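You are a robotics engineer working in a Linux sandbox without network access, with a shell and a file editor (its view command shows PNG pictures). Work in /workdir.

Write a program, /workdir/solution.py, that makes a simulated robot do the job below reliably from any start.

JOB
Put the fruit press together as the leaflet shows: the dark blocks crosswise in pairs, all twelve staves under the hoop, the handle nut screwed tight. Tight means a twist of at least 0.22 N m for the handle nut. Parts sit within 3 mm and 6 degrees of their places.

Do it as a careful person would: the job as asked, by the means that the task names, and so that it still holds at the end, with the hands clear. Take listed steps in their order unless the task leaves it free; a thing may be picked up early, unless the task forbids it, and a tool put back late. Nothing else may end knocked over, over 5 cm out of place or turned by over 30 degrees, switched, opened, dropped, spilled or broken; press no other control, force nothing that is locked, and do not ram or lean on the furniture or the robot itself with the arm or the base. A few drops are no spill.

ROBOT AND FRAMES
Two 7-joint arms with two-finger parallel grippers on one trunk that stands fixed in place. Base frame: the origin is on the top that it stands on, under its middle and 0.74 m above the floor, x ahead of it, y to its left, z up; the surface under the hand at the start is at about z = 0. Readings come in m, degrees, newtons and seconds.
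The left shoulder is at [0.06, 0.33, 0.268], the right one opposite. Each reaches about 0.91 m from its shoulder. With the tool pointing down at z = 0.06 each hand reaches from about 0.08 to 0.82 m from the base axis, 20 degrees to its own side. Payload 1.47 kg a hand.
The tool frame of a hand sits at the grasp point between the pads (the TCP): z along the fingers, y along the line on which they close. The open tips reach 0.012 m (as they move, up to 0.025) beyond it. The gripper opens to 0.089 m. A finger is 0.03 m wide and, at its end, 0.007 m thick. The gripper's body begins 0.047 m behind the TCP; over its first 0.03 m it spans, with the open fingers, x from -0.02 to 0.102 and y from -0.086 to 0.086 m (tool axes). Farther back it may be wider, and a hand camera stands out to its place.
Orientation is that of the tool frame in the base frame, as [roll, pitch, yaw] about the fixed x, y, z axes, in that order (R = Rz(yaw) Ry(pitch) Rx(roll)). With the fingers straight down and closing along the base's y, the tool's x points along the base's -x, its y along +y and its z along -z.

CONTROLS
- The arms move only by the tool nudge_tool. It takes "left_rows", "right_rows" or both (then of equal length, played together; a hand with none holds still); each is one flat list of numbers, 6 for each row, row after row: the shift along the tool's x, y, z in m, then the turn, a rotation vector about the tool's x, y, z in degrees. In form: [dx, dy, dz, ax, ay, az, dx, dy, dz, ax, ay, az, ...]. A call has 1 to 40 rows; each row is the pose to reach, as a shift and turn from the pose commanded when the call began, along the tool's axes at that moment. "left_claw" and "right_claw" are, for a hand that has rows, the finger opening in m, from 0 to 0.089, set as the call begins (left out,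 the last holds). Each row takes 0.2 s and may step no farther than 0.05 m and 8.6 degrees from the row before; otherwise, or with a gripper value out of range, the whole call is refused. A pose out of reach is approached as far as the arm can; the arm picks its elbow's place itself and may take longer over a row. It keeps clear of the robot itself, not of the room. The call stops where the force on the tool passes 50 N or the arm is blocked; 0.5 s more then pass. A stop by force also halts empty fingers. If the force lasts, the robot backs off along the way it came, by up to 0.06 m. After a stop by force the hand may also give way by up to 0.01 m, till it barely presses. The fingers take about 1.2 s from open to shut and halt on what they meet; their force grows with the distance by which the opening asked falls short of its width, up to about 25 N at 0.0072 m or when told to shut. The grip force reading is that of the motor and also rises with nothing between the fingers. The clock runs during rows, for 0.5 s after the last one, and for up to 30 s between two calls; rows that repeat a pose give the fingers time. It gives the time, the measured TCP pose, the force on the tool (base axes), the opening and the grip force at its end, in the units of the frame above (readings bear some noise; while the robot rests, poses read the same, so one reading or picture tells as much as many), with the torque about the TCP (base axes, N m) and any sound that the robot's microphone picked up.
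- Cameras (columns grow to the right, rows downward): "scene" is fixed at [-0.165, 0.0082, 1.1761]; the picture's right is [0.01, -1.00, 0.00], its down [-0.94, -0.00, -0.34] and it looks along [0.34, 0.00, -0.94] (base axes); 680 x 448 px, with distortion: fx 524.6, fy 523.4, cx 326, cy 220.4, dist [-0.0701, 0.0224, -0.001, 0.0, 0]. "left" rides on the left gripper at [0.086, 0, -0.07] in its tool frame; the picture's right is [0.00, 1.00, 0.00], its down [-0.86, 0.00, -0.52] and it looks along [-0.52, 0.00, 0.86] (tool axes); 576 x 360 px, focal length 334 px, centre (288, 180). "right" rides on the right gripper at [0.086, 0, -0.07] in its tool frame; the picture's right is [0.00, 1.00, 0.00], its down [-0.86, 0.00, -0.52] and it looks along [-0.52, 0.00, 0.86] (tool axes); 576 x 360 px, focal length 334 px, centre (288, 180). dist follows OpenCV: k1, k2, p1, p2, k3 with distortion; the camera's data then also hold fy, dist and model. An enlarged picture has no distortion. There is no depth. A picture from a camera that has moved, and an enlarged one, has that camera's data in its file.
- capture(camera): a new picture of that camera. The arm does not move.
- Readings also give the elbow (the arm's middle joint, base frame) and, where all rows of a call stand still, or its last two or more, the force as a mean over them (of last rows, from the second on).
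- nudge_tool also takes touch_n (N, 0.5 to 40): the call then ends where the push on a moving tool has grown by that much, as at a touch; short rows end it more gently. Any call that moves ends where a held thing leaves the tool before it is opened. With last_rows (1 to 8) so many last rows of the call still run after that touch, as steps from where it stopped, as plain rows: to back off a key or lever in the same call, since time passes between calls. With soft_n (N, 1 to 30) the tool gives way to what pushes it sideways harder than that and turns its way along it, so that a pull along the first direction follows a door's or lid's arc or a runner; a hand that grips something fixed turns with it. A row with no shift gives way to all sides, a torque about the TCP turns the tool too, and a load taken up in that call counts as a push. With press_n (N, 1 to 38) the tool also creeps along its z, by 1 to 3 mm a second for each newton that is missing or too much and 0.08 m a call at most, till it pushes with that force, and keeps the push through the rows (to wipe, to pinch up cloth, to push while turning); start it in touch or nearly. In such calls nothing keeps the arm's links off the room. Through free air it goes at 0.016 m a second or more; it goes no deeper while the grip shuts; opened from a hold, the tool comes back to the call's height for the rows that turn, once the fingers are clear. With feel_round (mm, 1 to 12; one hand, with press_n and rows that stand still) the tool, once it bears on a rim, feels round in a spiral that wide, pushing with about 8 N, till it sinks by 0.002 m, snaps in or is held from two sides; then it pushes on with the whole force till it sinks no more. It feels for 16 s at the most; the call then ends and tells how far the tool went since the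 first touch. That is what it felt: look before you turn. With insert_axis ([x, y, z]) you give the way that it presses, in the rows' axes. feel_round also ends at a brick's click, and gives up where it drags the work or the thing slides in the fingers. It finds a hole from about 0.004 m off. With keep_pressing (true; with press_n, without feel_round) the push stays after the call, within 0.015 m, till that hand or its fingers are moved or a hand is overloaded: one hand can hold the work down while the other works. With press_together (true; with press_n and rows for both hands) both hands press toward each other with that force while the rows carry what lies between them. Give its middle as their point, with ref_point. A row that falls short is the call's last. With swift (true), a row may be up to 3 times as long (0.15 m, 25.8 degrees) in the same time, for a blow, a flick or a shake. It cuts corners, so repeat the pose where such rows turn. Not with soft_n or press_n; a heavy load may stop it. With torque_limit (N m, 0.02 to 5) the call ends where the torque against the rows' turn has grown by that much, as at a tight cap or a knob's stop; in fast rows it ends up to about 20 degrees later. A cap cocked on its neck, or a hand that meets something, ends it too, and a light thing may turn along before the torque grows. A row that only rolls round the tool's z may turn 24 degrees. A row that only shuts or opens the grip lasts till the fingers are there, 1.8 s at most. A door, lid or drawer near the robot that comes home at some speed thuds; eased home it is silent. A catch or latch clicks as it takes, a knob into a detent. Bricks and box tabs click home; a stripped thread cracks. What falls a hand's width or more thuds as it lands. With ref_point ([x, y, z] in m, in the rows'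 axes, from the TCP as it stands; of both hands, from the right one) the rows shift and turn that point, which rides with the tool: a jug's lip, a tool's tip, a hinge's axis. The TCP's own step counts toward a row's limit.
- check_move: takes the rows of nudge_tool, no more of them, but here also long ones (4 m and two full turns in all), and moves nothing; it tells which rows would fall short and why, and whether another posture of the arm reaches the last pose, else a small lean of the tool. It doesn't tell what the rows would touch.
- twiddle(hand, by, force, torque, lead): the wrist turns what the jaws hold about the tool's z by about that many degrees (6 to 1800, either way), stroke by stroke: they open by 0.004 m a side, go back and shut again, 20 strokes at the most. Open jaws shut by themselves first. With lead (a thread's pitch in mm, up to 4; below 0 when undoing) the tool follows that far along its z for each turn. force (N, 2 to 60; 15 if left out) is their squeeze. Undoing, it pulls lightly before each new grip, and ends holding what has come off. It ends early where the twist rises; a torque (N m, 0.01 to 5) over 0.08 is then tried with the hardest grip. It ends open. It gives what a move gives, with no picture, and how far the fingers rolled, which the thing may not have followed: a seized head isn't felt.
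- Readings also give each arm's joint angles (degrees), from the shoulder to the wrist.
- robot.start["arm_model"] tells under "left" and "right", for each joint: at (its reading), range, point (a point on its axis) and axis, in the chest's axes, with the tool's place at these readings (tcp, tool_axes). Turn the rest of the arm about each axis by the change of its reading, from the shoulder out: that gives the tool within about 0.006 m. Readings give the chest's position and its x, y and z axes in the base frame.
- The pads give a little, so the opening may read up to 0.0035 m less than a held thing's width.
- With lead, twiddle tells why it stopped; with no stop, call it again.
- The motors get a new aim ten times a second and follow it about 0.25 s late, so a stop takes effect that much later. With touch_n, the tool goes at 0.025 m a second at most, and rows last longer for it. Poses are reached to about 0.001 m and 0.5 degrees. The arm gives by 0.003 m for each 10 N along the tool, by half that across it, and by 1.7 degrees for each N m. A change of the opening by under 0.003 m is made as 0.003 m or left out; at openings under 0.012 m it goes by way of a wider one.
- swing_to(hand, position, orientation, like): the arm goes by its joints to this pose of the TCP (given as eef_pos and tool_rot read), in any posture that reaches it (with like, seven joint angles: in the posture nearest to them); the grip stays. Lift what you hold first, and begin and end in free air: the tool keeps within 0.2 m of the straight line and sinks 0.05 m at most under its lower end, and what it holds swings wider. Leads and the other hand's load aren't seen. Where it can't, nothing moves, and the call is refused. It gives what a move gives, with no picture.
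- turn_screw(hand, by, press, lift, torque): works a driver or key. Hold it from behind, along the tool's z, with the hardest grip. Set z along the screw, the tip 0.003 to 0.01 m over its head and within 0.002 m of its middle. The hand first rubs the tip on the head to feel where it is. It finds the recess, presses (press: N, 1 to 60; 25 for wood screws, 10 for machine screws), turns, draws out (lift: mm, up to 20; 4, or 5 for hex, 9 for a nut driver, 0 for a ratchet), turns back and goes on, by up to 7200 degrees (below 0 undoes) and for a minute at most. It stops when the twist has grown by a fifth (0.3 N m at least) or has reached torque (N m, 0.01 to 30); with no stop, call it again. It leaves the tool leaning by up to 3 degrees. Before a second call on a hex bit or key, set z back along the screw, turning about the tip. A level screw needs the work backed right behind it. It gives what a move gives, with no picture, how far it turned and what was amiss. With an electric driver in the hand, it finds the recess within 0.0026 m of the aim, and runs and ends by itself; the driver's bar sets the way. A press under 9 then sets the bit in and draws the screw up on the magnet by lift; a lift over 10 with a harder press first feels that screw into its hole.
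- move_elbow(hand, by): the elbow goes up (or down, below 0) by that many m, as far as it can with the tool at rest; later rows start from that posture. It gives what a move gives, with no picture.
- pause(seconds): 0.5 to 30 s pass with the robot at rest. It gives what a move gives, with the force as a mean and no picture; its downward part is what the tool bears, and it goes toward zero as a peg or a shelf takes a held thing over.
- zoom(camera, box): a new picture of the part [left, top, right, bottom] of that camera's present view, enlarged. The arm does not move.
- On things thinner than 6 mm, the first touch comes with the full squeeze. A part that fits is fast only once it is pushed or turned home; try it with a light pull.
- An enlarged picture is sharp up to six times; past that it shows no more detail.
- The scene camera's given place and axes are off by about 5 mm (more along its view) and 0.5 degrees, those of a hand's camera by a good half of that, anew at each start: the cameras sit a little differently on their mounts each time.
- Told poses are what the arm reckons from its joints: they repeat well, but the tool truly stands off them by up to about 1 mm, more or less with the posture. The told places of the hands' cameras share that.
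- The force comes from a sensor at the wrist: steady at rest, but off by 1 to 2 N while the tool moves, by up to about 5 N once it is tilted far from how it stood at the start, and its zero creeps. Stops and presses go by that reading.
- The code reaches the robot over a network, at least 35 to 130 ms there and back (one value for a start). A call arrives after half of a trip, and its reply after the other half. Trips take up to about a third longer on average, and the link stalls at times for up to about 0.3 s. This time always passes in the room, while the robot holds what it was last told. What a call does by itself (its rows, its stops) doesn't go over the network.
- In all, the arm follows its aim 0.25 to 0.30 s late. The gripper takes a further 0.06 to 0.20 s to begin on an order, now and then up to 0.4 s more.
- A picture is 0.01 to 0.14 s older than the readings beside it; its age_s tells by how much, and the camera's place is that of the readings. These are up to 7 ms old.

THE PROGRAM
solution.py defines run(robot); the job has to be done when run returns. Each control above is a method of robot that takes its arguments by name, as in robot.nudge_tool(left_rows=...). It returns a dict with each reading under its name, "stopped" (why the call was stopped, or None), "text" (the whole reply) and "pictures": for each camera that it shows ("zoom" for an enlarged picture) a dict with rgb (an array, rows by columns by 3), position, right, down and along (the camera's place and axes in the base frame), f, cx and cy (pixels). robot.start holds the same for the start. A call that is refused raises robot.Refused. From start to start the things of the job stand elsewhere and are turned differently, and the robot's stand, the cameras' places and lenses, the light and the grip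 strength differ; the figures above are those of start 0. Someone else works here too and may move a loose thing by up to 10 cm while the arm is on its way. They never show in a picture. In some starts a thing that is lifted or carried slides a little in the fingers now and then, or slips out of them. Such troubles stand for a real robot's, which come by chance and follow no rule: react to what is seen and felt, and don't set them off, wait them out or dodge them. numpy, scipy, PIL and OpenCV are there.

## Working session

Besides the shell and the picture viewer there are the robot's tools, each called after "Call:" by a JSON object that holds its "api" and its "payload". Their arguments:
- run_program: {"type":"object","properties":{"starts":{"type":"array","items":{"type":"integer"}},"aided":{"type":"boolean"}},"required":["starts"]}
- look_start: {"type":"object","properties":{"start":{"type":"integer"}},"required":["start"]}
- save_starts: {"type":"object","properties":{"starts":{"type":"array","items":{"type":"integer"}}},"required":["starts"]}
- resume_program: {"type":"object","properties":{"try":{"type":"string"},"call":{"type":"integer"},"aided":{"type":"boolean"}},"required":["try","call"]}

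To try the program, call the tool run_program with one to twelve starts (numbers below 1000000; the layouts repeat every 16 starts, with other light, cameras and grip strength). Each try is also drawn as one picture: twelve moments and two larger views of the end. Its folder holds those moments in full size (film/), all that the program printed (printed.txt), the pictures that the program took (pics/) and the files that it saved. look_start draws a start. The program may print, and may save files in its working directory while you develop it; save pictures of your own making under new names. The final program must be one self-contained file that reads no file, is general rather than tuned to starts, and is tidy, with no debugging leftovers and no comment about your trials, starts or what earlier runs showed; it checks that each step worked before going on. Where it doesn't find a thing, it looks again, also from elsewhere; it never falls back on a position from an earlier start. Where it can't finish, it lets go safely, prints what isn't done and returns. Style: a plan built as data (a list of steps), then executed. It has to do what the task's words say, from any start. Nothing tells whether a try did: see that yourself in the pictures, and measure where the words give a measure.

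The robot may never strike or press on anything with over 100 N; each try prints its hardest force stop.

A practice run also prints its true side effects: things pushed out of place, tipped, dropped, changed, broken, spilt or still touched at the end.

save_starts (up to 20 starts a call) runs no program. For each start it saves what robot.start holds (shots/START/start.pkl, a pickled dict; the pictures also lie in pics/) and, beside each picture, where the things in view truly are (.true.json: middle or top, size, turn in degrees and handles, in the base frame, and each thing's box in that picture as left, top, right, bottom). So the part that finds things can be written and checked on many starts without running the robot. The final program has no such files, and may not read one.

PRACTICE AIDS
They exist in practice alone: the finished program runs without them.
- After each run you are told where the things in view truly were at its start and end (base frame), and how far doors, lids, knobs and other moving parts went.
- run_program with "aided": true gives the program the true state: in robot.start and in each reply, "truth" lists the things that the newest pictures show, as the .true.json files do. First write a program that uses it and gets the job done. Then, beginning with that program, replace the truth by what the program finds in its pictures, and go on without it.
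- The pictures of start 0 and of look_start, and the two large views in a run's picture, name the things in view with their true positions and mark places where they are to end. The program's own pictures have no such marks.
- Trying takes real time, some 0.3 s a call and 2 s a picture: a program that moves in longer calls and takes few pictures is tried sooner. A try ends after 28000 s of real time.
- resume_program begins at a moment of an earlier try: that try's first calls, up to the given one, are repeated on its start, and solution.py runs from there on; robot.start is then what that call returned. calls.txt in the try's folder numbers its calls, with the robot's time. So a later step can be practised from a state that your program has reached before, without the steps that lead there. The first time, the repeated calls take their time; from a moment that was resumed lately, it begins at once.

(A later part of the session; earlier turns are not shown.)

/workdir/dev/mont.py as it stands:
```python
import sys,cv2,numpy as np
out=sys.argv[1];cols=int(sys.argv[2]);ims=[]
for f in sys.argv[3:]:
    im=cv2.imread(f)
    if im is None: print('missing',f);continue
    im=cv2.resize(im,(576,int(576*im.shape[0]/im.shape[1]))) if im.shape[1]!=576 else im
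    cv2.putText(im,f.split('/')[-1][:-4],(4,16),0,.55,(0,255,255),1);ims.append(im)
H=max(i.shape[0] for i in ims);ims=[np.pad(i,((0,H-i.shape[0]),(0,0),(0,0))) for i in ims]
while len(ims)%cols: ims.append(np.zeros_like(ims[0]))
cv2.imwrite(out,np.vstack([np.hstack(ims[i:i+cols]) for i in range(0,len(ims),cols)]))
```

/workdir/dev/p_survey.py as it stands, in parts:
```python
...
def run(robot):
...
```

Call:
{"api": "run_program", "payload": {"starts": [17,18,19,21,22,23,24,25,27,29,30,31], "aided": true}}

```text
start 17: the program ran to its end; ended at 23 s after 16 calls; force stops 0; side effects: none; picture: runs/009_start17/film.png
truly, at the start (base frame, m): press pan middle [0.368, -0.07, 0.068], turned -90.0 degrees; oak stave middle [0.465, 0.225, 0.056], turned 2.0 degrees; oak stave middle [0.467, 0.175, 0.056], turned 2.0 degrees; oak stave middle [0.469, 0.125, 0.056], turned 2.0 degrees; oak stave middle [0.521, 0.227, 0.056], turned 2.0 degrees; oak stave middle [0.523, 0.177, 0.056], turned 2.0 degrees; oak stave middle [0.525, 0.127, 0.056], turned 2.0 degrees; oak stave middle [0.46, -0.231, 0.056], turned -13.0 degrees; oak stave middle [0.449, -0.28, 0.056], turned -13.0 degrees; oak stave middle [0.438, -0.329, 0.056], turned -13.0 degrees; oak stave middle [0.515, -0.243, 0.056], turned -13.0 degrees; oak stave middle [0.504, -0.292, 0.056], turned -13.0 degrees; oak stave middle [0.493, -0.341, 0.056], turned -13.0 degrees; dark press block middle [0.362, 0.129, 0.013], turned 96.0 degrees; dark press block middle [0.089, 0.198, 0.013], turned -163.0 degrees; dark press block middle [0.311, 0.22, 0.013], turned -3.0 degrees
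truly, at the end (base frame, m): press pan middle [0.368, -0.07, 0.068], turned -90.0 degrees; oak stave middle [0.465, 0.225, 0.056], turned 2.0 degrees; oak stave middle [0.467, 0.175, 0.056], turned 2.0 degrees; oak stave middle [0.469, 0.125, 0.056], turned 2.0 degrees; oak stave middle [0.521, 0.227, 0.056], turned 2.0 degrees; oak stave middle [0.523, 0.177, 0.056], turned 2.0 degrees; oak stave middle [0.525, 0.127, 0.056], turned 2.0 degrees; oak stave middle [0.46, -0.231, 0.056], turned -13.0 degrees; oak stave middle [0.449, -0.28, 0.056], turned -13.0 degrees; oak stave middle [0.438, -0.329, 0.056], turned -13.0 degrees; oak stave middle [0.515, -0.243, 0.056], turned -13.0 degrees; oak stave middle [0.504, -0.292, 0.056], turned -13.0 degrees; oak stave middle [0.493, -0.341, 0.056], turned -13.0 degrees; dark press block middle [0.362, 0.129, 0.013], turned 96.0 degrees; dark press block middle [0.089, 0.198, 0.013], turned -163.0 degrees; dark press block middle [0.311, 0.22, 0.013], turned -3.0 degrees
l 0.3 2.0 | l 0.3 1.0 | r 0.1 1.0 | r 0.1 0.0 | r 0.3 3.0 | r 0.1 1.0 | l 0.3 1.0 | l 0.2 4.0 | calls 16 real 22 cpu 2

start 18: the program ran to its end; ended at 24 s after 17 calls; force stops 0; side effects: none; picture: runs/009_start18/film.png
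truly, at the start (base frame, m): press pan middle [0.368, 0.08, 0.068], turned -90.0 degrees; oak stave middle [0.44, 0.367, 0.056], turned 9.0 degrees; oak stave middle [0.448, 0.317, 0.056], turned 9.0 degrees; oak stave middle [0.456, 0.268, 0.056], turned 9.0 degrees; oak stave middle [0.496, 0.375, 0.056], turned 9.0 degrees; oak stave middle [0.504, 0.326, 0.056], turned 9.0 degrees; oak stave middle [0.511, 0.277, 0.056], turned 9.0 degrees; oak stave middle [0.457, -0.071, 0.056], turned 2.0 degrees; oak stave middle [0.459, -0.121, 0.056], turned 2.0 degrees; oak stave middle [0.46, -0.171, 0.056], turned 2.0 degrees; oak stave middle [0.513, -0.07, 0.056], turned 2.0 degrees; oak stave middle [0.515, -0.12, 0.056], turned 2.0 degrees; oak stave middle [0.516, -0.17, 0.056], turned 2.0 degrees; dark press block middle [0.166, 0.464, 0.013], turned -145.0 degrees; dark press block middle [0.496, 0.498, 0.013], turned 16.0 degrees; dark press block middle [0.384, 0.452, 0.013], turned 91.0 degrees
truly, at the end (base frame, m): press pan middle [0.368, 0.08, 0.068], turned -90.0 degrees; oak stave middle [0.44, 0.367, 0.056], turned 9.0 degrees; oak stave middle [0.448, 0.317, 0.056], turned 9.0 degrees; oak stave middle [0.456, 0.268, 0.056], turned 9.0 degrees; oak stave middle [0.496, 0.375, 0.056], turned 9.0 degrees; oak stave middle [0.504, 0.326, 0.056], turned 9.0 degrees; oak stave middle [0.511, 0.277, 0.056], turned 9.0 degrees; oak stave middle [0.457, -0.071, 0.056], turned 2.0 degrees; oak stave middle [0.459, -0.121, 0.056], turned 2.0 degrees; oak stave middle [0.46, -0.171, 0.056], turned 2.0 degrees; oak stave middle [0.513, -0.07, 0.056], turned 2.0 degrees; oak stave middle [0.515, -0.12, 0.056], turned 2.0 degrees; oak stave middle [0.516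, -0.17, 0.056], turned 2.0 degrees; dark press block middle [0.166, 0.464, 0.013], turned -145.0 degrees; dark press block middle [0.496, 0.498, 0.013], turned 16.0 degrees; dark press block middle [0.384, 0.452, 0.013], turned 91.0 degrees
l 0.3 2.0 | l 0.3 2.0 | r 0.6 4.0 | r 0.2 1.0 | no route right (0.15, -0.6, 0)
r 0.7 6.0 | l 0.3 1.0 | l 0.2 4.0 | calls 17 real 24 cpu 2

start 19: the program ran to its end; ended at 21 s after 16 calls; force stops 0; side effects: none; picture: runs/009_start19/film.png
truly, at the start (base frame, m): press pan middle [0.25, 0.079, 0.068], turned -84.0 degrees; oak stave middle [0.449, 0.303, 0.056], turned -11.0 degrees; oak stave middle [0.439, 0.254, 0.056], turned -11.0 degrees; oak stave middle [0.43, 0.205, 0.056], turned -11.0 degrees; oak stave middle [0.504, 0.292, 0.056], turned -11.0 degrees; oak stave middle [0.494, 0.243, 0.056], turned -11.0 degrees; oak stave middle [0.485, 0.194, 0.056], turned -11.0 degrees; oak stave middle [0.434, -0.142, 0.056], turned -4.0 degrees; oak stave middle [0.43, -0.192, 0.056], turned -4.0 degrees; oak stave middle [0.426, -0.242, 0.056], turned -4.0 degrees; oak stave middle [0.489, -0.146, 0.056], turned -4.0 degrees; oak stave middle [0.486, -0.196, 0.056], turned -4.0 degrees; oak stave middle [0.482, -0.246, 0.056], turned -4.0 degrees; dark press block middle [0.465, 0.038, 0.013], turned 6.0 degrees; dark press block middle [0.332, 0.292, 0.013], turned 83.0 degrees; dark press block middle [0.228, 0.256, 0.013], turned 8.0 degrees
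truly, at the end (base frame, m): press pan middle [0.25, 0.079, 0.068], turned -84.0 degrees; oak stave middle [0.449, 0.303, 0.056], turned -11.0 degrees; oak stave middle [0.439, 0.254, 0.056], turned -11.0 degrees; oak stave middle [0.43, 0.205, 0.056], turned -11.0 degrees; oak stave middle [0.504, 0.292, 0.056], turned -11.0 degrees; oak stave middle [0.494, 0.243, 0.056], turned -11.0 degrees; oak stave middle [0.485, 0.194, 0.056], turned -11.0 degrees; oak stave middle [0.434, -0.142, 0.056], turned -4.0 degrees; oak stave middle [0.43, -0.192, 0.056], turned -4.0 degrees; oak stave middle [0.426, -0.242, 0.056], turned -4.0 degrees; oak stave middle [0.489, -0.146, 0.056], turned -4.0 degrees; oak stave middle [0.486, -0.196, 0.056], turned -4.0 degrees; oak stave middle [0.482, -0.246, 0.056], turned -4.0 degrees; dark press block middle [0.465, 0.038, 0.013], turned 6.0 degrees; dark press block middle [0.332, 0.292, 0.013], turned 83.0 degrees; dark press block middle [0.228, 0.256, 0.013], turned 8.0 degrees
l 0.4 1.0 | l 0.3 0.0 | r 0.2 1.0 | r 0.0 1.0 | no route right (0.15, -0.6, 0)
r 0.3 2.0 | l 0.3 3.0 | l 0.2 3.0 | calls 16 real 18 cpu 2

start 21: the program ran to its end; ended at 21 s after 16 calls; force stops 0; side effects: none; picture: runs/009_start21/film.png
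truly, at the start (base frame, m): press pan middle [0.368, -0.02, 0.068], turned -90.0 degrees; oak stave middle [0.475, 0.23, 0.056], turned 1.0 degrees; oak stave middle [0.476, 0.181, 0.056], turned 1.0 degrees; oak stave middle [0.476, 0.131, 0.056], turned 1.0 degrees; oak stave middle [0.531, 0.231, 0.056], turned 1.0 degrees; oak stave middle [0.532, 0.181, 0.056], turned 1.0 degrees; oak stave middle [0.532, 0.131, 0.056], turned 1.0 degrees; oak stave middle [0.444, -0.205, 0.056], turned 6.0 degrees; oak stave middle [0.449, -0.254, 0.056], turned 6.0 degrees; oak stave middle [0.454, -0.304, 0.056], turned 6.0 degrees; oak stave middle [0.499, -0.199, 0.056], turned 6.0 degrees; oak stave middle [0.505, -0.249, 0.056], turned 6.0 degrees; oak stave middle [0.51, -0.298, 0.056], turned 6.0 degrees; dark press block middle [0.347, 0.439, 0.013], turned 61.0 degrees; dark press block middle [0.313, 0.307, 0.013], turned -176.0 degrees; dark press block middle [0.434, 0.315, 0.013], turned 121.0 degrees
truly, at the end (base frame, m): press pan middle [0.368, -0.02, 0.068], turned -90.0 degrees; oak stave middle [0.475, 0.23, 0.056], turned 1.0 degrees; oak stave middle [0.476, 0.181, 0.056], turned 1.0 degrees; oak stave middle [0.531, 0.231, 0.056], turned 1.0 degrees; oak stave middle [0.532, 0.181, 0.056], turned 1.0 degrees; oak stave middle [0.444, -0.205, 0.056], turned 6.0 degrees; oak stave middle [0.449, -0.254, 0.056], turned 6.0 degrees; oak stave middle [0.454, -0.304, 0.056], turned 6.0 degrees; oak stave middle [0.499, -0.199, 0.056], turned 6.0 degrees; oak stave middle [0.505, -0.249, 0.056], turned 6.0 degrees; oak stave middle [0.51, -0.298, 0.056], turned 6.0 degrees; dark press block middle [0.347, 0.439, 0.013], turned 61.0 degrees; dark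 press block middle [0.313, 0.307, 0.013], turned -176.0 degrees; dark press block middle [0.434, 0.315, 0.013], turned 121.0 degrees; dark press block middle [0.403, 0.223, 0.013], turned -135.0 degrees; oak pressing disc middle [0.29, 0.158, 0.015], turned -178.0 degrees
l 0.3 1.0 | l 0.3 0.0 | r 0.1 1.0 | r 0.0 2.0 | r 0.3 4.0 | r 0.1 1.0 | l 0.3 2.0 | l 0.2 4.0 | calls 16 real 23 cpu 2

start 22: the program ran to its end; ended at 26 s after 15 calls; force stops 0; side effects: none; picture: runs/009_start22/film.png
truly, at the start (base frame, m): press pan middle [0.213, -0.062, 0.068], turned -70.0 degrees; oak stave middle [0.435, 0.021, 0.056], turned 20.0 degrees; oak stave middle [0.453, -0.026, 0.056], turned 20.0 degrees; oak stave middle [0.47, -0.073, 0.056], turned 20.0 degrees; oak stave middle [0.488, 0.04, 0.056], turned 20.0 degrees; oak stave middle [0.505, -0.007, 0.056], turned 20.0 degrees; oak stave middle [0.522, -0.053, 0.056], turned 20.0 degrees; oak stave middle [0.383, -0.344, 0.056], turned 22.0 degrees; oak stave middle [0.401, -0.391, 0.056], turned 22.0 degrees; oak stave middle [0.42, -0.437, 0.056], turned 22.0 degrees; oak stave middle [0.435, -0.323, 0.056], turned 22.0 degrees; oak stave middle [0.453, -0.37, 0.056], turned 22.0 degrees; oak stave middle [0.472, -0.416, 0.056], turned 22.0 degrees; dark press block middle [0.336, 0.159, 0.013], turned -11.0 degrees; dark press block middle [0.441, 0.147, 0.013], turned -177.0 degrees; dark press block middle [0.165, 0.128, 0.013], turned -110.0 degrees
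truly, at the end (base frame, m): press pan middle [0.213, -0.062, 0.068], turned -70.0 degrees; oak stave middle [0.435, 0.021, 0.056], turned 20.0 degrees; oak stave middle [0.453, -0.026, 0.056], turned 20.0 degrees; oak stave middle [0.47, -0.073, 0.056], turned 20.0 degrees; oak stave middle [0.488, 0.04, 0.056], turned 20.0 degrees; oak stave middle [0.505, -0.007, 0.056], turned 20.0 degrees; oak stave middle [0.522, -0.053, 0.056], turned 20.0 degrees; oak stave middle [0.383, -0.344, 0.056], turned 22.0 degrees; oak stave middle [0.401, -0.391, 0.056], turned 22.0 degrees; oak stave middle [0.42, -0.437, 0.056], turned 22.0 degrees; oak stave middle [0.435, -0.323, 0.056], turned 22.0 degrees; oak stave middle [0.453, -0.37, 0.056], turned 22.0 degrees; oak stave middle [0.472, -0.416, 0.056], turned 22.0 degrees; dark press block middle [0.336, 0.159, 0.013], turned -11.0 degrees; dark press block middle [0.441, 0.147, 0.013], turned -177.0 degrees; dark press block middle [0.165, 0.128, 0.013], turned -110.0 degrees
l 0.3 2.0 | l 0.3 2.0 | r 0.8 6.0 | r 0.2 1.0 | no route right (0.15, -0.6, 0)
r 0.6 6.0 | l 0.3 0.0 | l 0.2 3.0 | calls 15 real 25 cpu 2

start 23: the program ran to its end; ended at 21 s after 16 calls; force stops 0; side effects: none; picture: runs/009_start23/film.png
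truly, at the start (base frame, m): press pan middle [0.29, 0.138, 0.068], turned 179.0 degrees; oak stave middle [0.442, 0.303, 0.056], turned 0.0 degrees; oak stave middle [0.442, 0.253, 0.056], turned 0.0 degrees; oak stave middle [0.442, 0.203, 0.056], turned 0.0 degrees; oak stave middle [0.498, 0.302, 0.056], turned 0.0 degrees; oak stave middle [0.498, 0.252, 0.056], turned 0.0 degrees; oak stave middle [0.498, 0.202, 0.056], turned 0.0 degrees; oak stave middle [0.467, -0.031, 0.056], turned -9.0 degrees; oak stave middle [0.459, -0.081, 0.056], turned -9.0 degrees; oak stave middle [0.452, -0.13, 0.056], turned -9.0 degrees; oak stave middle [0.522, -0.04, 0.056], turned -9.0 degrees; oak stave middle [0.515, -0.089, 0.056], turned -9.0 degrees; oak stave middle [0.507, -0.139, 0.056], turned -9.0 degrees; dark press block middle [0.17, 0.34, 0.013], turned -76.0 degrees; dark press block middle [0.373, 0.386, 0.013], turned 27.0 degrees; dark press block middle [0.196, 0.477, 0.013], turned 113.0 degrees
truly, at the end (base frame, m): press pan middle [0.29, 0.138, 0.068], turned 179.0 degrees; oak stave middle [0.442, 0.303, 0.056], turned 0.0 degrees; oak stave middle [0.442, 0.253, 0.056], turned 0.0 degrees; oak stave middle [0.442, 0.203, 0.056], turned 0.0 degrees; oak stave middle [0.498, 0.302, 0.056], turned 0.0 degrees; oak stave middle [0.498, 0.252, 0.056], turned 0.0 degrees; oak stave middle [0.498, 0.202, 0.056], turned 0.0 degrees; oak stave middle [0.467, -0.031, 0.056], turned -9.0 degrees; oak stave middle [0.459, -0.081, 0.056], turned -9.0 degrees; oak stave middle [0.452, -0.13, 0.056], turned -9.0 degrees; oak stave middle [0.522, -0.04, 0.056], turned -9.0 degrees; oak stave middle [0.515, -0.089, 0.056], turned -9.0 degrees; oak stave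 middle [0.507, -0.139, 0.056], turned -9.0 degrees; dark press block middle [0.17, 0.34, 0.013], turned -76.0 degrees; dark press block middle [0.373, 0.386, 0.013], turned 27.0 degrees; dark press block middle [0.196, 0.477, 0.013], turned 113.0 degrees
l 0.4 1.0 | l 0.3 3.0 | r 0.3 4.0 | r 0.1 0.0 | no route right (0.15, -0.6, 0)
r 0.4 2.0 | l 0.3 1.0 | l 0.2 3.0 | calls 16 real 19 cpu 2

start 24: the program ran to its end; ended at 25 s after 17 calls; force stops 0; side effects: none; picture: runs/009_start24/film.png
truly, at the start (base frame, m): press pan middle [0.368, 0.08, 0.068], turned -90.0 degrees; oak stave middle [0.466, 0.325, 0.056], turned -2.0 degrees; oak stave middle [0.465, 0.275, 0.056], turned -2.0 degrees; oak stave middle [0.463, 0.225, 0.056], turned -2.0 degrees; oak stave middle [0.522, 0.324, 0.056], turned -2.0 degrees; oak stave middle [0.521, 0.274, 0.056], turned -2.0 degrees; oak stave middle [0.519, 0.224, 0.056], turned -2.0 degrees; oak stave middle [0.438, -0.083, 0.056], turned 6.0 degrees; oak stave middle [0.443, -0.133, 0.056], turned 6.0 degrees; oak stave middle [0.448, -0.183, 0.056], turned 6.0 degrees; oak stave middle [0.493, -0.078, 0.056], turned 6.0 degrees; oak stave middle [0.498, -0.127, 0.056], turned 6.0 degrees; oak stave middle [0.503, -0.177, 0.056], turned 6.0 degrees; dark press block middle [0.456, 0.441, 0.013], turned 177.0 degrees; dark press block middle [0.104, 0.229, 0.013], turned 48.0 degrees; dark press block middle [0.601, 0.404, 0.013], turned 78.0 degrees
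truly, at the end (base frame, m): press pan middle [0.368, 0.08, 0.068], turned -90.0 degrees; oak stave middle [0.466, 0.325, 0.056], turned -2.0 degrees; oak stave middle [0.465, 0.275, 0.056], turned -2.0 degrees; oak stave middle [0.463, 0.225, 0.056], turned -2.0 degrees; oak stave middle [0.522, 0.324, 0.056], turned -2.0 degrees; oak stave middle [0.521, 0.274, 0.056], turned -2.0 degrees; oak stave middle [0.519, 0.224, 0.056], turned -2.0 degrees; oak stave middle [0.438, -0.083, 0.056], turned 6.0 degrees; oak stave middle [0.443, -0.133, 0.056], turned 6.0 degrees; oak stave middle [0.448, -0.183, 0.056], turned 6.0 degrees; oak stave middle [0.493, -0.078, 0.056], turned 6.0 degrees; oak stave middle [0.498, -0.127, 0.056], turned 6.0 degrees; oak stave middle [0.503, -0.177, 0.056], turned 6.0 degrees; dark press block middle [0.456, 0.441, 0.013], turned 177.0 degrees; dark press block middle [0.104, 0.229, 0.013], turned 48.0 degrees; dark press block middle [0.601, 0.404, 0.013], turned 78.0 degrees
l 0.4 1.0 | l 0.3 2.0 | r 0.5 4.0 | r 0.2 1.0 | no route right (0.15, -0.6, 0)
r 0.7 5.0 | l 0.3 0.0 | l 0.2 4.0 | calls 17 real 25 cpu 2

start 25: the program ran to its end; ended at 24 s after 17 calls; force stops 0; side effects: none; picture: runs/009_start25/film.png
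truly, at the start (base frame, m): press pan middle [0.368, 0.13, 0.068], turned -90.0 degrees; oak stave middle [0.457, 0.375, 0.056], turned 0.0 degrees; oak stave middle [0.457, 0.325, 0.056], turned 0.0 degrees; oak stave middle [0.457, 0.275, 0.056], turned 0.0 degrees; oak stave middle [0.513, 0.375, 0.056], turned 0.0 degrees; oak stave middle [0.513, 0.325, 0.056], turned 0.0 degrees; oak stave middle [0.513, 0.275, 0.056], turned 0.0 degrees; oak stave middle [0.475, -0.021, 0.056], turned -10.0 degrees; oak stave middle [0.466, -0.07, 0.056], turned -10.0 degrees; oak stave middle [0.457, -0.119, 0.056], turned -10.0 degrees; oak stave middle [0.53, -0.031, 0.056], turned -10.0 degrees; oak stave middle [0.521, -0.08, 0.056], turned -10.0 degrees; oak stave middle [0.512, -0.129, 0.056], turned -10.0 degrees; dark press block middle [0.587, 0.416, 0.013], turned -124.0 degrees; dark press block middle [0.385, 0.452, 0.013], turned 103.0 degrees; dark press block middle [0.445, 0.541, 0.013], turned 12.0 degrees
truly, at the end (base frame, m): press pan middle [0.368, 0.13, 0.068], turned -90.0 degrees; oak stave middle [0.457, 0.375, 0.056], turned 0.0 degrees; oak stave middle [0.457, 0.325, 0.056], turned 0.0 degrees; oak stave middle [0.457, 0.275, 0.056], turned 0.0 degrees; oak stave middle [0.513, 0.375, 0.056], turned 0.0 degrees; oak stave middle [0.513, 0.325, 0.056], turned 0.0 degrees; oak stave middle [0.513, 0.275, 0.056], turned 0.0 degrees; oak stave middle [0.475, -0.021, 0.056], turned -10.0 degrees; oak stave middle [0.466, -0.07, 0.056], turned -10.0 degrees; oak stave middle [0.457, -0.119, 0.056], turned -10.0 degrees; oak stave middle [0.53, -0.031, 0.056], turned -10.0 degrees; oak stave middle [0.521, -0.08, 0.056], turned -10.0 degrees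; oak stave middle [0.512, -0.129, 0.056], turned -10.0 degrees; dark press block middle [0.587, 0.416, 0.013], turned -124.0 degrees; dark press block middle [0.385, 0.452, 0.013], turned 103.0 degrees; dark press block middle [0.445, 0.541, 0.013], turned 12.0 degrees
l 0.4 1.0 | l 0.3 1.0 | r 0.6 4.0 | r 0.2 1.0 | no route right (0.15, -0.6, 0)
r 0.7 6.0 | l 0.3 1.0 | l 0.2 3.0 | calls 17 real 24 cpu 2

start 27: the program ran to its end; ended at 24 s after 16 calls; force stops 0; side effects: none; picture: runs/009_start27/film.png
truly, at the start (base frame, m): press pan middle [0.368, -0.07, 0.068], turned -90.0 degrees; oak stave middle [0.439, 0.187, 0.056], turned 1.0 degrees; oak stave middle [0.44, 0.137, 0.056], turned 1.0 degrees; oak stave middle [0.44, 0.087, 0.056], turned 1.0 degrees; oak stave middle [0.495, 0.188, 0.056], turned 1.0 degrees; oak stave middle [0.495, 0.138, 0.056], turned 1.0 degrees; oak stave middle [0.496, 0.088, 0.056], turned 1.0 degrees; oak stave middle [0.423, -0.219, 0.056], turned 1.0 degrees; oak stave middle [0.424, -0.269, 0.056], turned 1.0 degrees; oak stave middle [0.425, -0.319, 0.056], turned 1.0 degrees; oak stave middle [0.479, -0.218, 0.056], turned 1.0 degrees; oak stave middle [0.48, -0.268, 0.056], turned 1.0 degrees; oak stave middle [0.481, -0.318, 0.056], turned 1.0 degrees; dark press block middle [0.363, 0.332, 0.013], turned 2.0 degrees; dark press block middle [0.066, 0.172, 0.013], turned -131.0 degrees; dark press block middle [0.439, 0.271, 0.013], turned -88.0 degrees
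truly, at the end (base frame, m): press pan middle [0.368, -0.07, 0.068], turned -90.0 degrees; oak stave middle [0.439, 0.187, 0.056], turned 1.0 degrees; oak stave middle [0.44, 0.137, 0.056], turned 1.0 degrees; oak stave middle [0.44, 0.087, 0.056], turned 1.0 degrees; oak stave middle [0.495, 0.188, 0.056], turned 1.0 degrees; oak stave middle [0.495, 0.138, 0.056], turned 1.0 degrees; oak stave middle [0.496, 0.088, 0.056], turned 1.0 degrees; oak stave middle [0.423, -0.219, 0.056], turned 1.0 degrees; oak stave middle [0.424, -0.269, 0.056], turned 1.0 degrees; oak stave middle [0.425, -0.319, 0.056], turned 1.0 degrees; oak stave middle [0.479, -0.218, 0.056], turned 1.0 degrees; oak stave middle [0.48, -0.268, 0.056], turned 1.0 degrees; oak stave middle [0.481, -0.318, 0.056], turned 1.0 degrees; dark press block middle [0.363, 0.332, 0.013], turned 2.0 degrees; dark press block middle [0.066, 0.172, 0.013], turned -131.0 degrees; dark press block middle [0.439, 0.271, 0.013], turned -88.0 degrees
l 0.2 1.0 | l 0.3 1.0 | r 0.1 1.0 | r 0.1 0.0 | r 0.3 5.0 | r 0.1 1.0 | l 0.3 1.0 | l 0.2 4.0 | calls 16 real 20 cpu 1

start 29: the program ran to its end; ended at 21 s after 16 calls; force stops 0; side effects: none; picture: runs/009_start29/film.png
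truly, at the start (base frame, m): press pan middle [0.318, 0.03, 0.068], turned -90.0 degrees; oak stave middle [0.391, 0.313, 0.056], turned -12.0 degrees; oak stave middle [0.381, 0.264, 0.056], turned -12.0 degrees; oak stave middle [0.371, 0.215, 0.056], turned -12.0 degrees; oak stave middle [0.446, 0.301, 0.056], turned -12.0 degrees; oak stave middle [0.436, 0.252, 0.056], turned -12.0 degrees; oak stave middle [0.426, 0.203, 0.056], turned -12.0 degrees; oak stave middle [0.418, -0.121, 0.056], turned -5.0 degrees; oak stave middle [0.413, -0.171, 0.056], turned -5.0 degrees; oak stave middle [0.409, -0.221, 0.056], turned -5.0 degrees; oak stave middle [0.473, -0.126, 0.056], turned -5.0 degrees; oak stave middle [0.469, -0.176, 0.056], turned -5.0 degrees; oak stave middle [0.465, -0.226, 0.056], turned -5.0 degrees; dark press block middle [0.506, 0.388, 0.013], turned 160.0 degrees; dark press block middle [0.052, 0.138, 0.013], turned -29.0 degrees; dark press block middle [0.291, 0.374, 0.013], turned 1.0 degrees
truly, at the end (base frame, m): press pan middle [0.318, 0.03, 0.068], turned -90.0 degrees; oak stave middle [0.391, 0.313, 0.056], turned -12.0 degrees; oak stave middle [0.381, 0.264, 0.056], turned -12.0 degrees; oak stave middle [0.371, 0.215, 0.056], turned -12.0 degrees; oak stave middle [0.418, -0.121, 0.056], turned -5.0 degrees; oak stave middle [0.413, -0.171, 0.056], turned -5.0 degrees; oak stave middle [0.409, -0.221, 0.056], turned -5.0 degrees; oak stave middle [0.473, -0.126, 0.056], turned -5.0 degrees; oak stave middle [0.469, -0.176, 0.056], turned -5.0 degrees; oak stave middle [0.465, -0.226, 0.056], turned -5.0 degrees; dark press block middle [0.506, 0.388, 0.013], turned 160.0 degrees; dark press block middle [0.052,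 0.138, 0.013], turned -29.0 degrees; dark press block middle [0.291, 0.374, 0.013], turned 1.0 degrees; dark press block middle [0.347, 0.465, 0.013], turned -97.0 degrees; oak pressing disc middle [0.24, 0.223, 0.015], turned -85.0 degrees; pressure plate middle [0.174, -0.432, 0.01], turned 179.0 degrees
l 0.4 1.0 | l 0.3 2.0 | r 0.1 0.0 | r 0.0 1.0 | r 0.3 3.0 | r 0.1 1.0 | l 0.3 1.0 | l 0.2 4.0 | calls 16 real 19 cpu 2

start 30: the program ran to its end; ended at 21 s after 16 calls; force stops 0; side effects: none; picture: runs/009_start30/film.png
truly, at the start (base frame, m): press pan middle [0.368, 0.03, 0.068], turned -90.0 degrees; oak stave middle [0.457, 0.275, 0.056], turned 0.0 degrees; oak stave middle [0.457, 0.225, 0.056], turned 0.0 degrees; oak stave middle [0.457, 0.175, 0.056], turned 0.0 degrees; oak stave middle [0.513, 0.275, 0.056], turned 0.0 degrees; oak stave middle [0.513, 0.225, 0.056], turned 0.0 degrees; oak stave middle [0.513, 0.175, 0.056], turned 0.0 degrees; oak stave middle [0.439, -0.15, 0.056], turned -1.0 degrees; oak stave middle [0.438, -0.2, 0.056], turned -1.0 degrees; oak stave middle [0.438, -0.25, 0.056], turned -1.0 degrees; oak stave middle [0.495, -0.151, 0.056], turned -1.0 degrees; oak stave middle [0.494, -0.201, 0.056], turned -1.0 degrees; oak stave middle [0.494, -0.251, 0.056], turned -1.0 degrees; dark press block middle [0.319, 0.372, 0.013], turned -137.0 degrees; dark press block middle [0.557, 0.39, 0.013], turned -56.0 degrees; dark press block middle [0.448, 0.383, 0.013], turned -21.0 degrees
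truly, at the end (base frame, m): press pan middle [0.368, 0.03, 0.068], turned -90.0 degrees; oak stave middle [0.457, 0.275, 0.056], turned 0.0 degrees; oak stave middle [0.457, 0.225, 0.056], turned 0.0 degrees; oak stave middle [0.457, 0.175, 0.056], turned 0.0 degrees; oak stave middle [0.513, 0.275, 0.056], turned 0.0 degrees; oak stave middle [0.513, 0.225, 0.056], turned 0.0 degrees; oak stave middle [0.513, 0.175, 0.056], turned 0.0 degrees; oak stave middle [0.439, -0.15, 0.056], turned -1.0 degrees; oak stave middle [0.438, -0.2, 0.056], turned -1.0 degrees; oak stave middle [0.438, -0.25, 0.056], turned -1.0 degrees; oak stave middle [0.495, -0.151, 0.056], turned -1.0 degrees; oak stave middle [0.494, -0.201, 0.056], turned -1.0 degrees; oak stave middle [0.494, -0.251, 0.056], turned -1.0 degrees; dark press block middle [0.319, 0.372, 0.013], turned -137.0 degrees; dark press block middle [0.557, 0.39, 0.013], turned -56.0 degrees; dark press block middle [0.448, 0.383, 0.013], turned -21.0 degrees
l 0.3 1.0 | l 0.3 1.0 | r 0.1 0.0 | r 0.0 2.0 | r 0.3 4.0 | r 0.1 1.0 | l 0.3 1.0 | l 0.2 3.0 | calls 16 real 21 cpu 2

start 31: the program ran to its end; ended at 18 s after 14 calls; force stops 0; side effects: none; picture: runs/009_start31/film.png
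truly, at the start (base frame, m): press pan middle [0.368, 0.03, 0.068], turned -90.0 degrees; oak stave middle [0.475, 0.318, 0.056], turned 0.0 degrees; oak stave middle [0.475, 0.268, 0.056], turned 0.0 degrees; oak stave middle [0.474, 0.218, 0.056], turned 0.0 degrees; oak stave middle [0.531, 0.317, 0.056], turned 0.0 degrees; oak stave middle [0.531, 0.267, 0.056], turned 0.0 degrees; oak stave middle [0.53, 0.217, 0.056], turned 0.0 degrees; oak stave middle [0.464, -0.122, 0.056], turned -7.0 degrees; oak stave middle [0.458, -0.172, 0.056], turned -7.0 degrees; oak stave middle [0.452, -0.221, 0.056], turned -7.0 degrees; oak stave middle [0.519, -0.128, 0.056], turned -7.0 degrees; oak stave middle [0.514, -0.178, 0.056], turned -7.0 degrees; oak stave middle [0.508, -0.228, 0.056], turned -7.0 degrees; dark press block middle [0.221, 0.286, 0.013], turned 39.0 degrees; dark press block middle [0.214, 0.424, 0.013], turned 106.0 degrees; dark press block middle [0.187, 0.13, 0.013], turned 113.0 degrees
truly, at the end (base frame, m): press pan middle [0.368, 0.03, 0.068], turned -90.0 degrees; oak stave middle [0.475, 0.318, 0.056], turned 0.0 degrees; oak stave middle [0.475, 0.268, 0.056], turned 0.0 degrees; oak stave middle [0.474, 0.218, 0.056], turned 0.0 degrees; oak stave middle [0.531, 0.317, 0.056], turned 0.0 degrees; oak stave middle [0.531, 0.267, 0.056], turned 0.0 degrees; oak stave middle [0.53, 0.217, 0.056], turned 0.0 degrees; oak stave middle [0.464, -0.122, 0.056], turned -7.0 degrees; oak stave middle [0.458, -0.172, 0.056], turned -7.0 degrees; oak stave middle [0.452, -0.221, 0.056], turned -7.0 degrees; oak stave middle [0.519, -0.128, 0.056], turned -7.0 degrees; oak stave middle [0.514, -0.178, 0.056], turned -7.0 degrees; oak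 stave middle [0.508, -0.228, 0.056], turned -7.0 degrees; dark press block middle [0.221, 0.286, 0.013], turned 39.0 degrees; dark press block middle [0.214, 0.424, 0.013], turned 106.0 degrees; dark press block middle [0.187, 0.13, 0.013], turned 113.0 degrees
l 0.4 1.0 | l 0.3 2.0 | r 0.1 0.0 | r 0.0 2.0 | no route right (0.15, -0.6, 0)
r 0.1 1.0 | l 0.3 0.0 | l 0.2 3.0 | calls 14 real 18 cpu 2
```

```bash
cd /workdir; python3 - <<'E'
import glob,cv2,numpy as np
fs=sorted(glob.glob('runs/008_start16/pics/*.png'))
fs=[f for f in fs if 'scene' not in f][2:]+[f for f in sorted(glob.glob('runs/008_start26/pics/*.png')) if 'scene' not in f][6:7]
import subprocess;subprocess.run(['python3','dev/mont.py','tmp/a.png','3']+fs)
E
```

```text
(no output)
```

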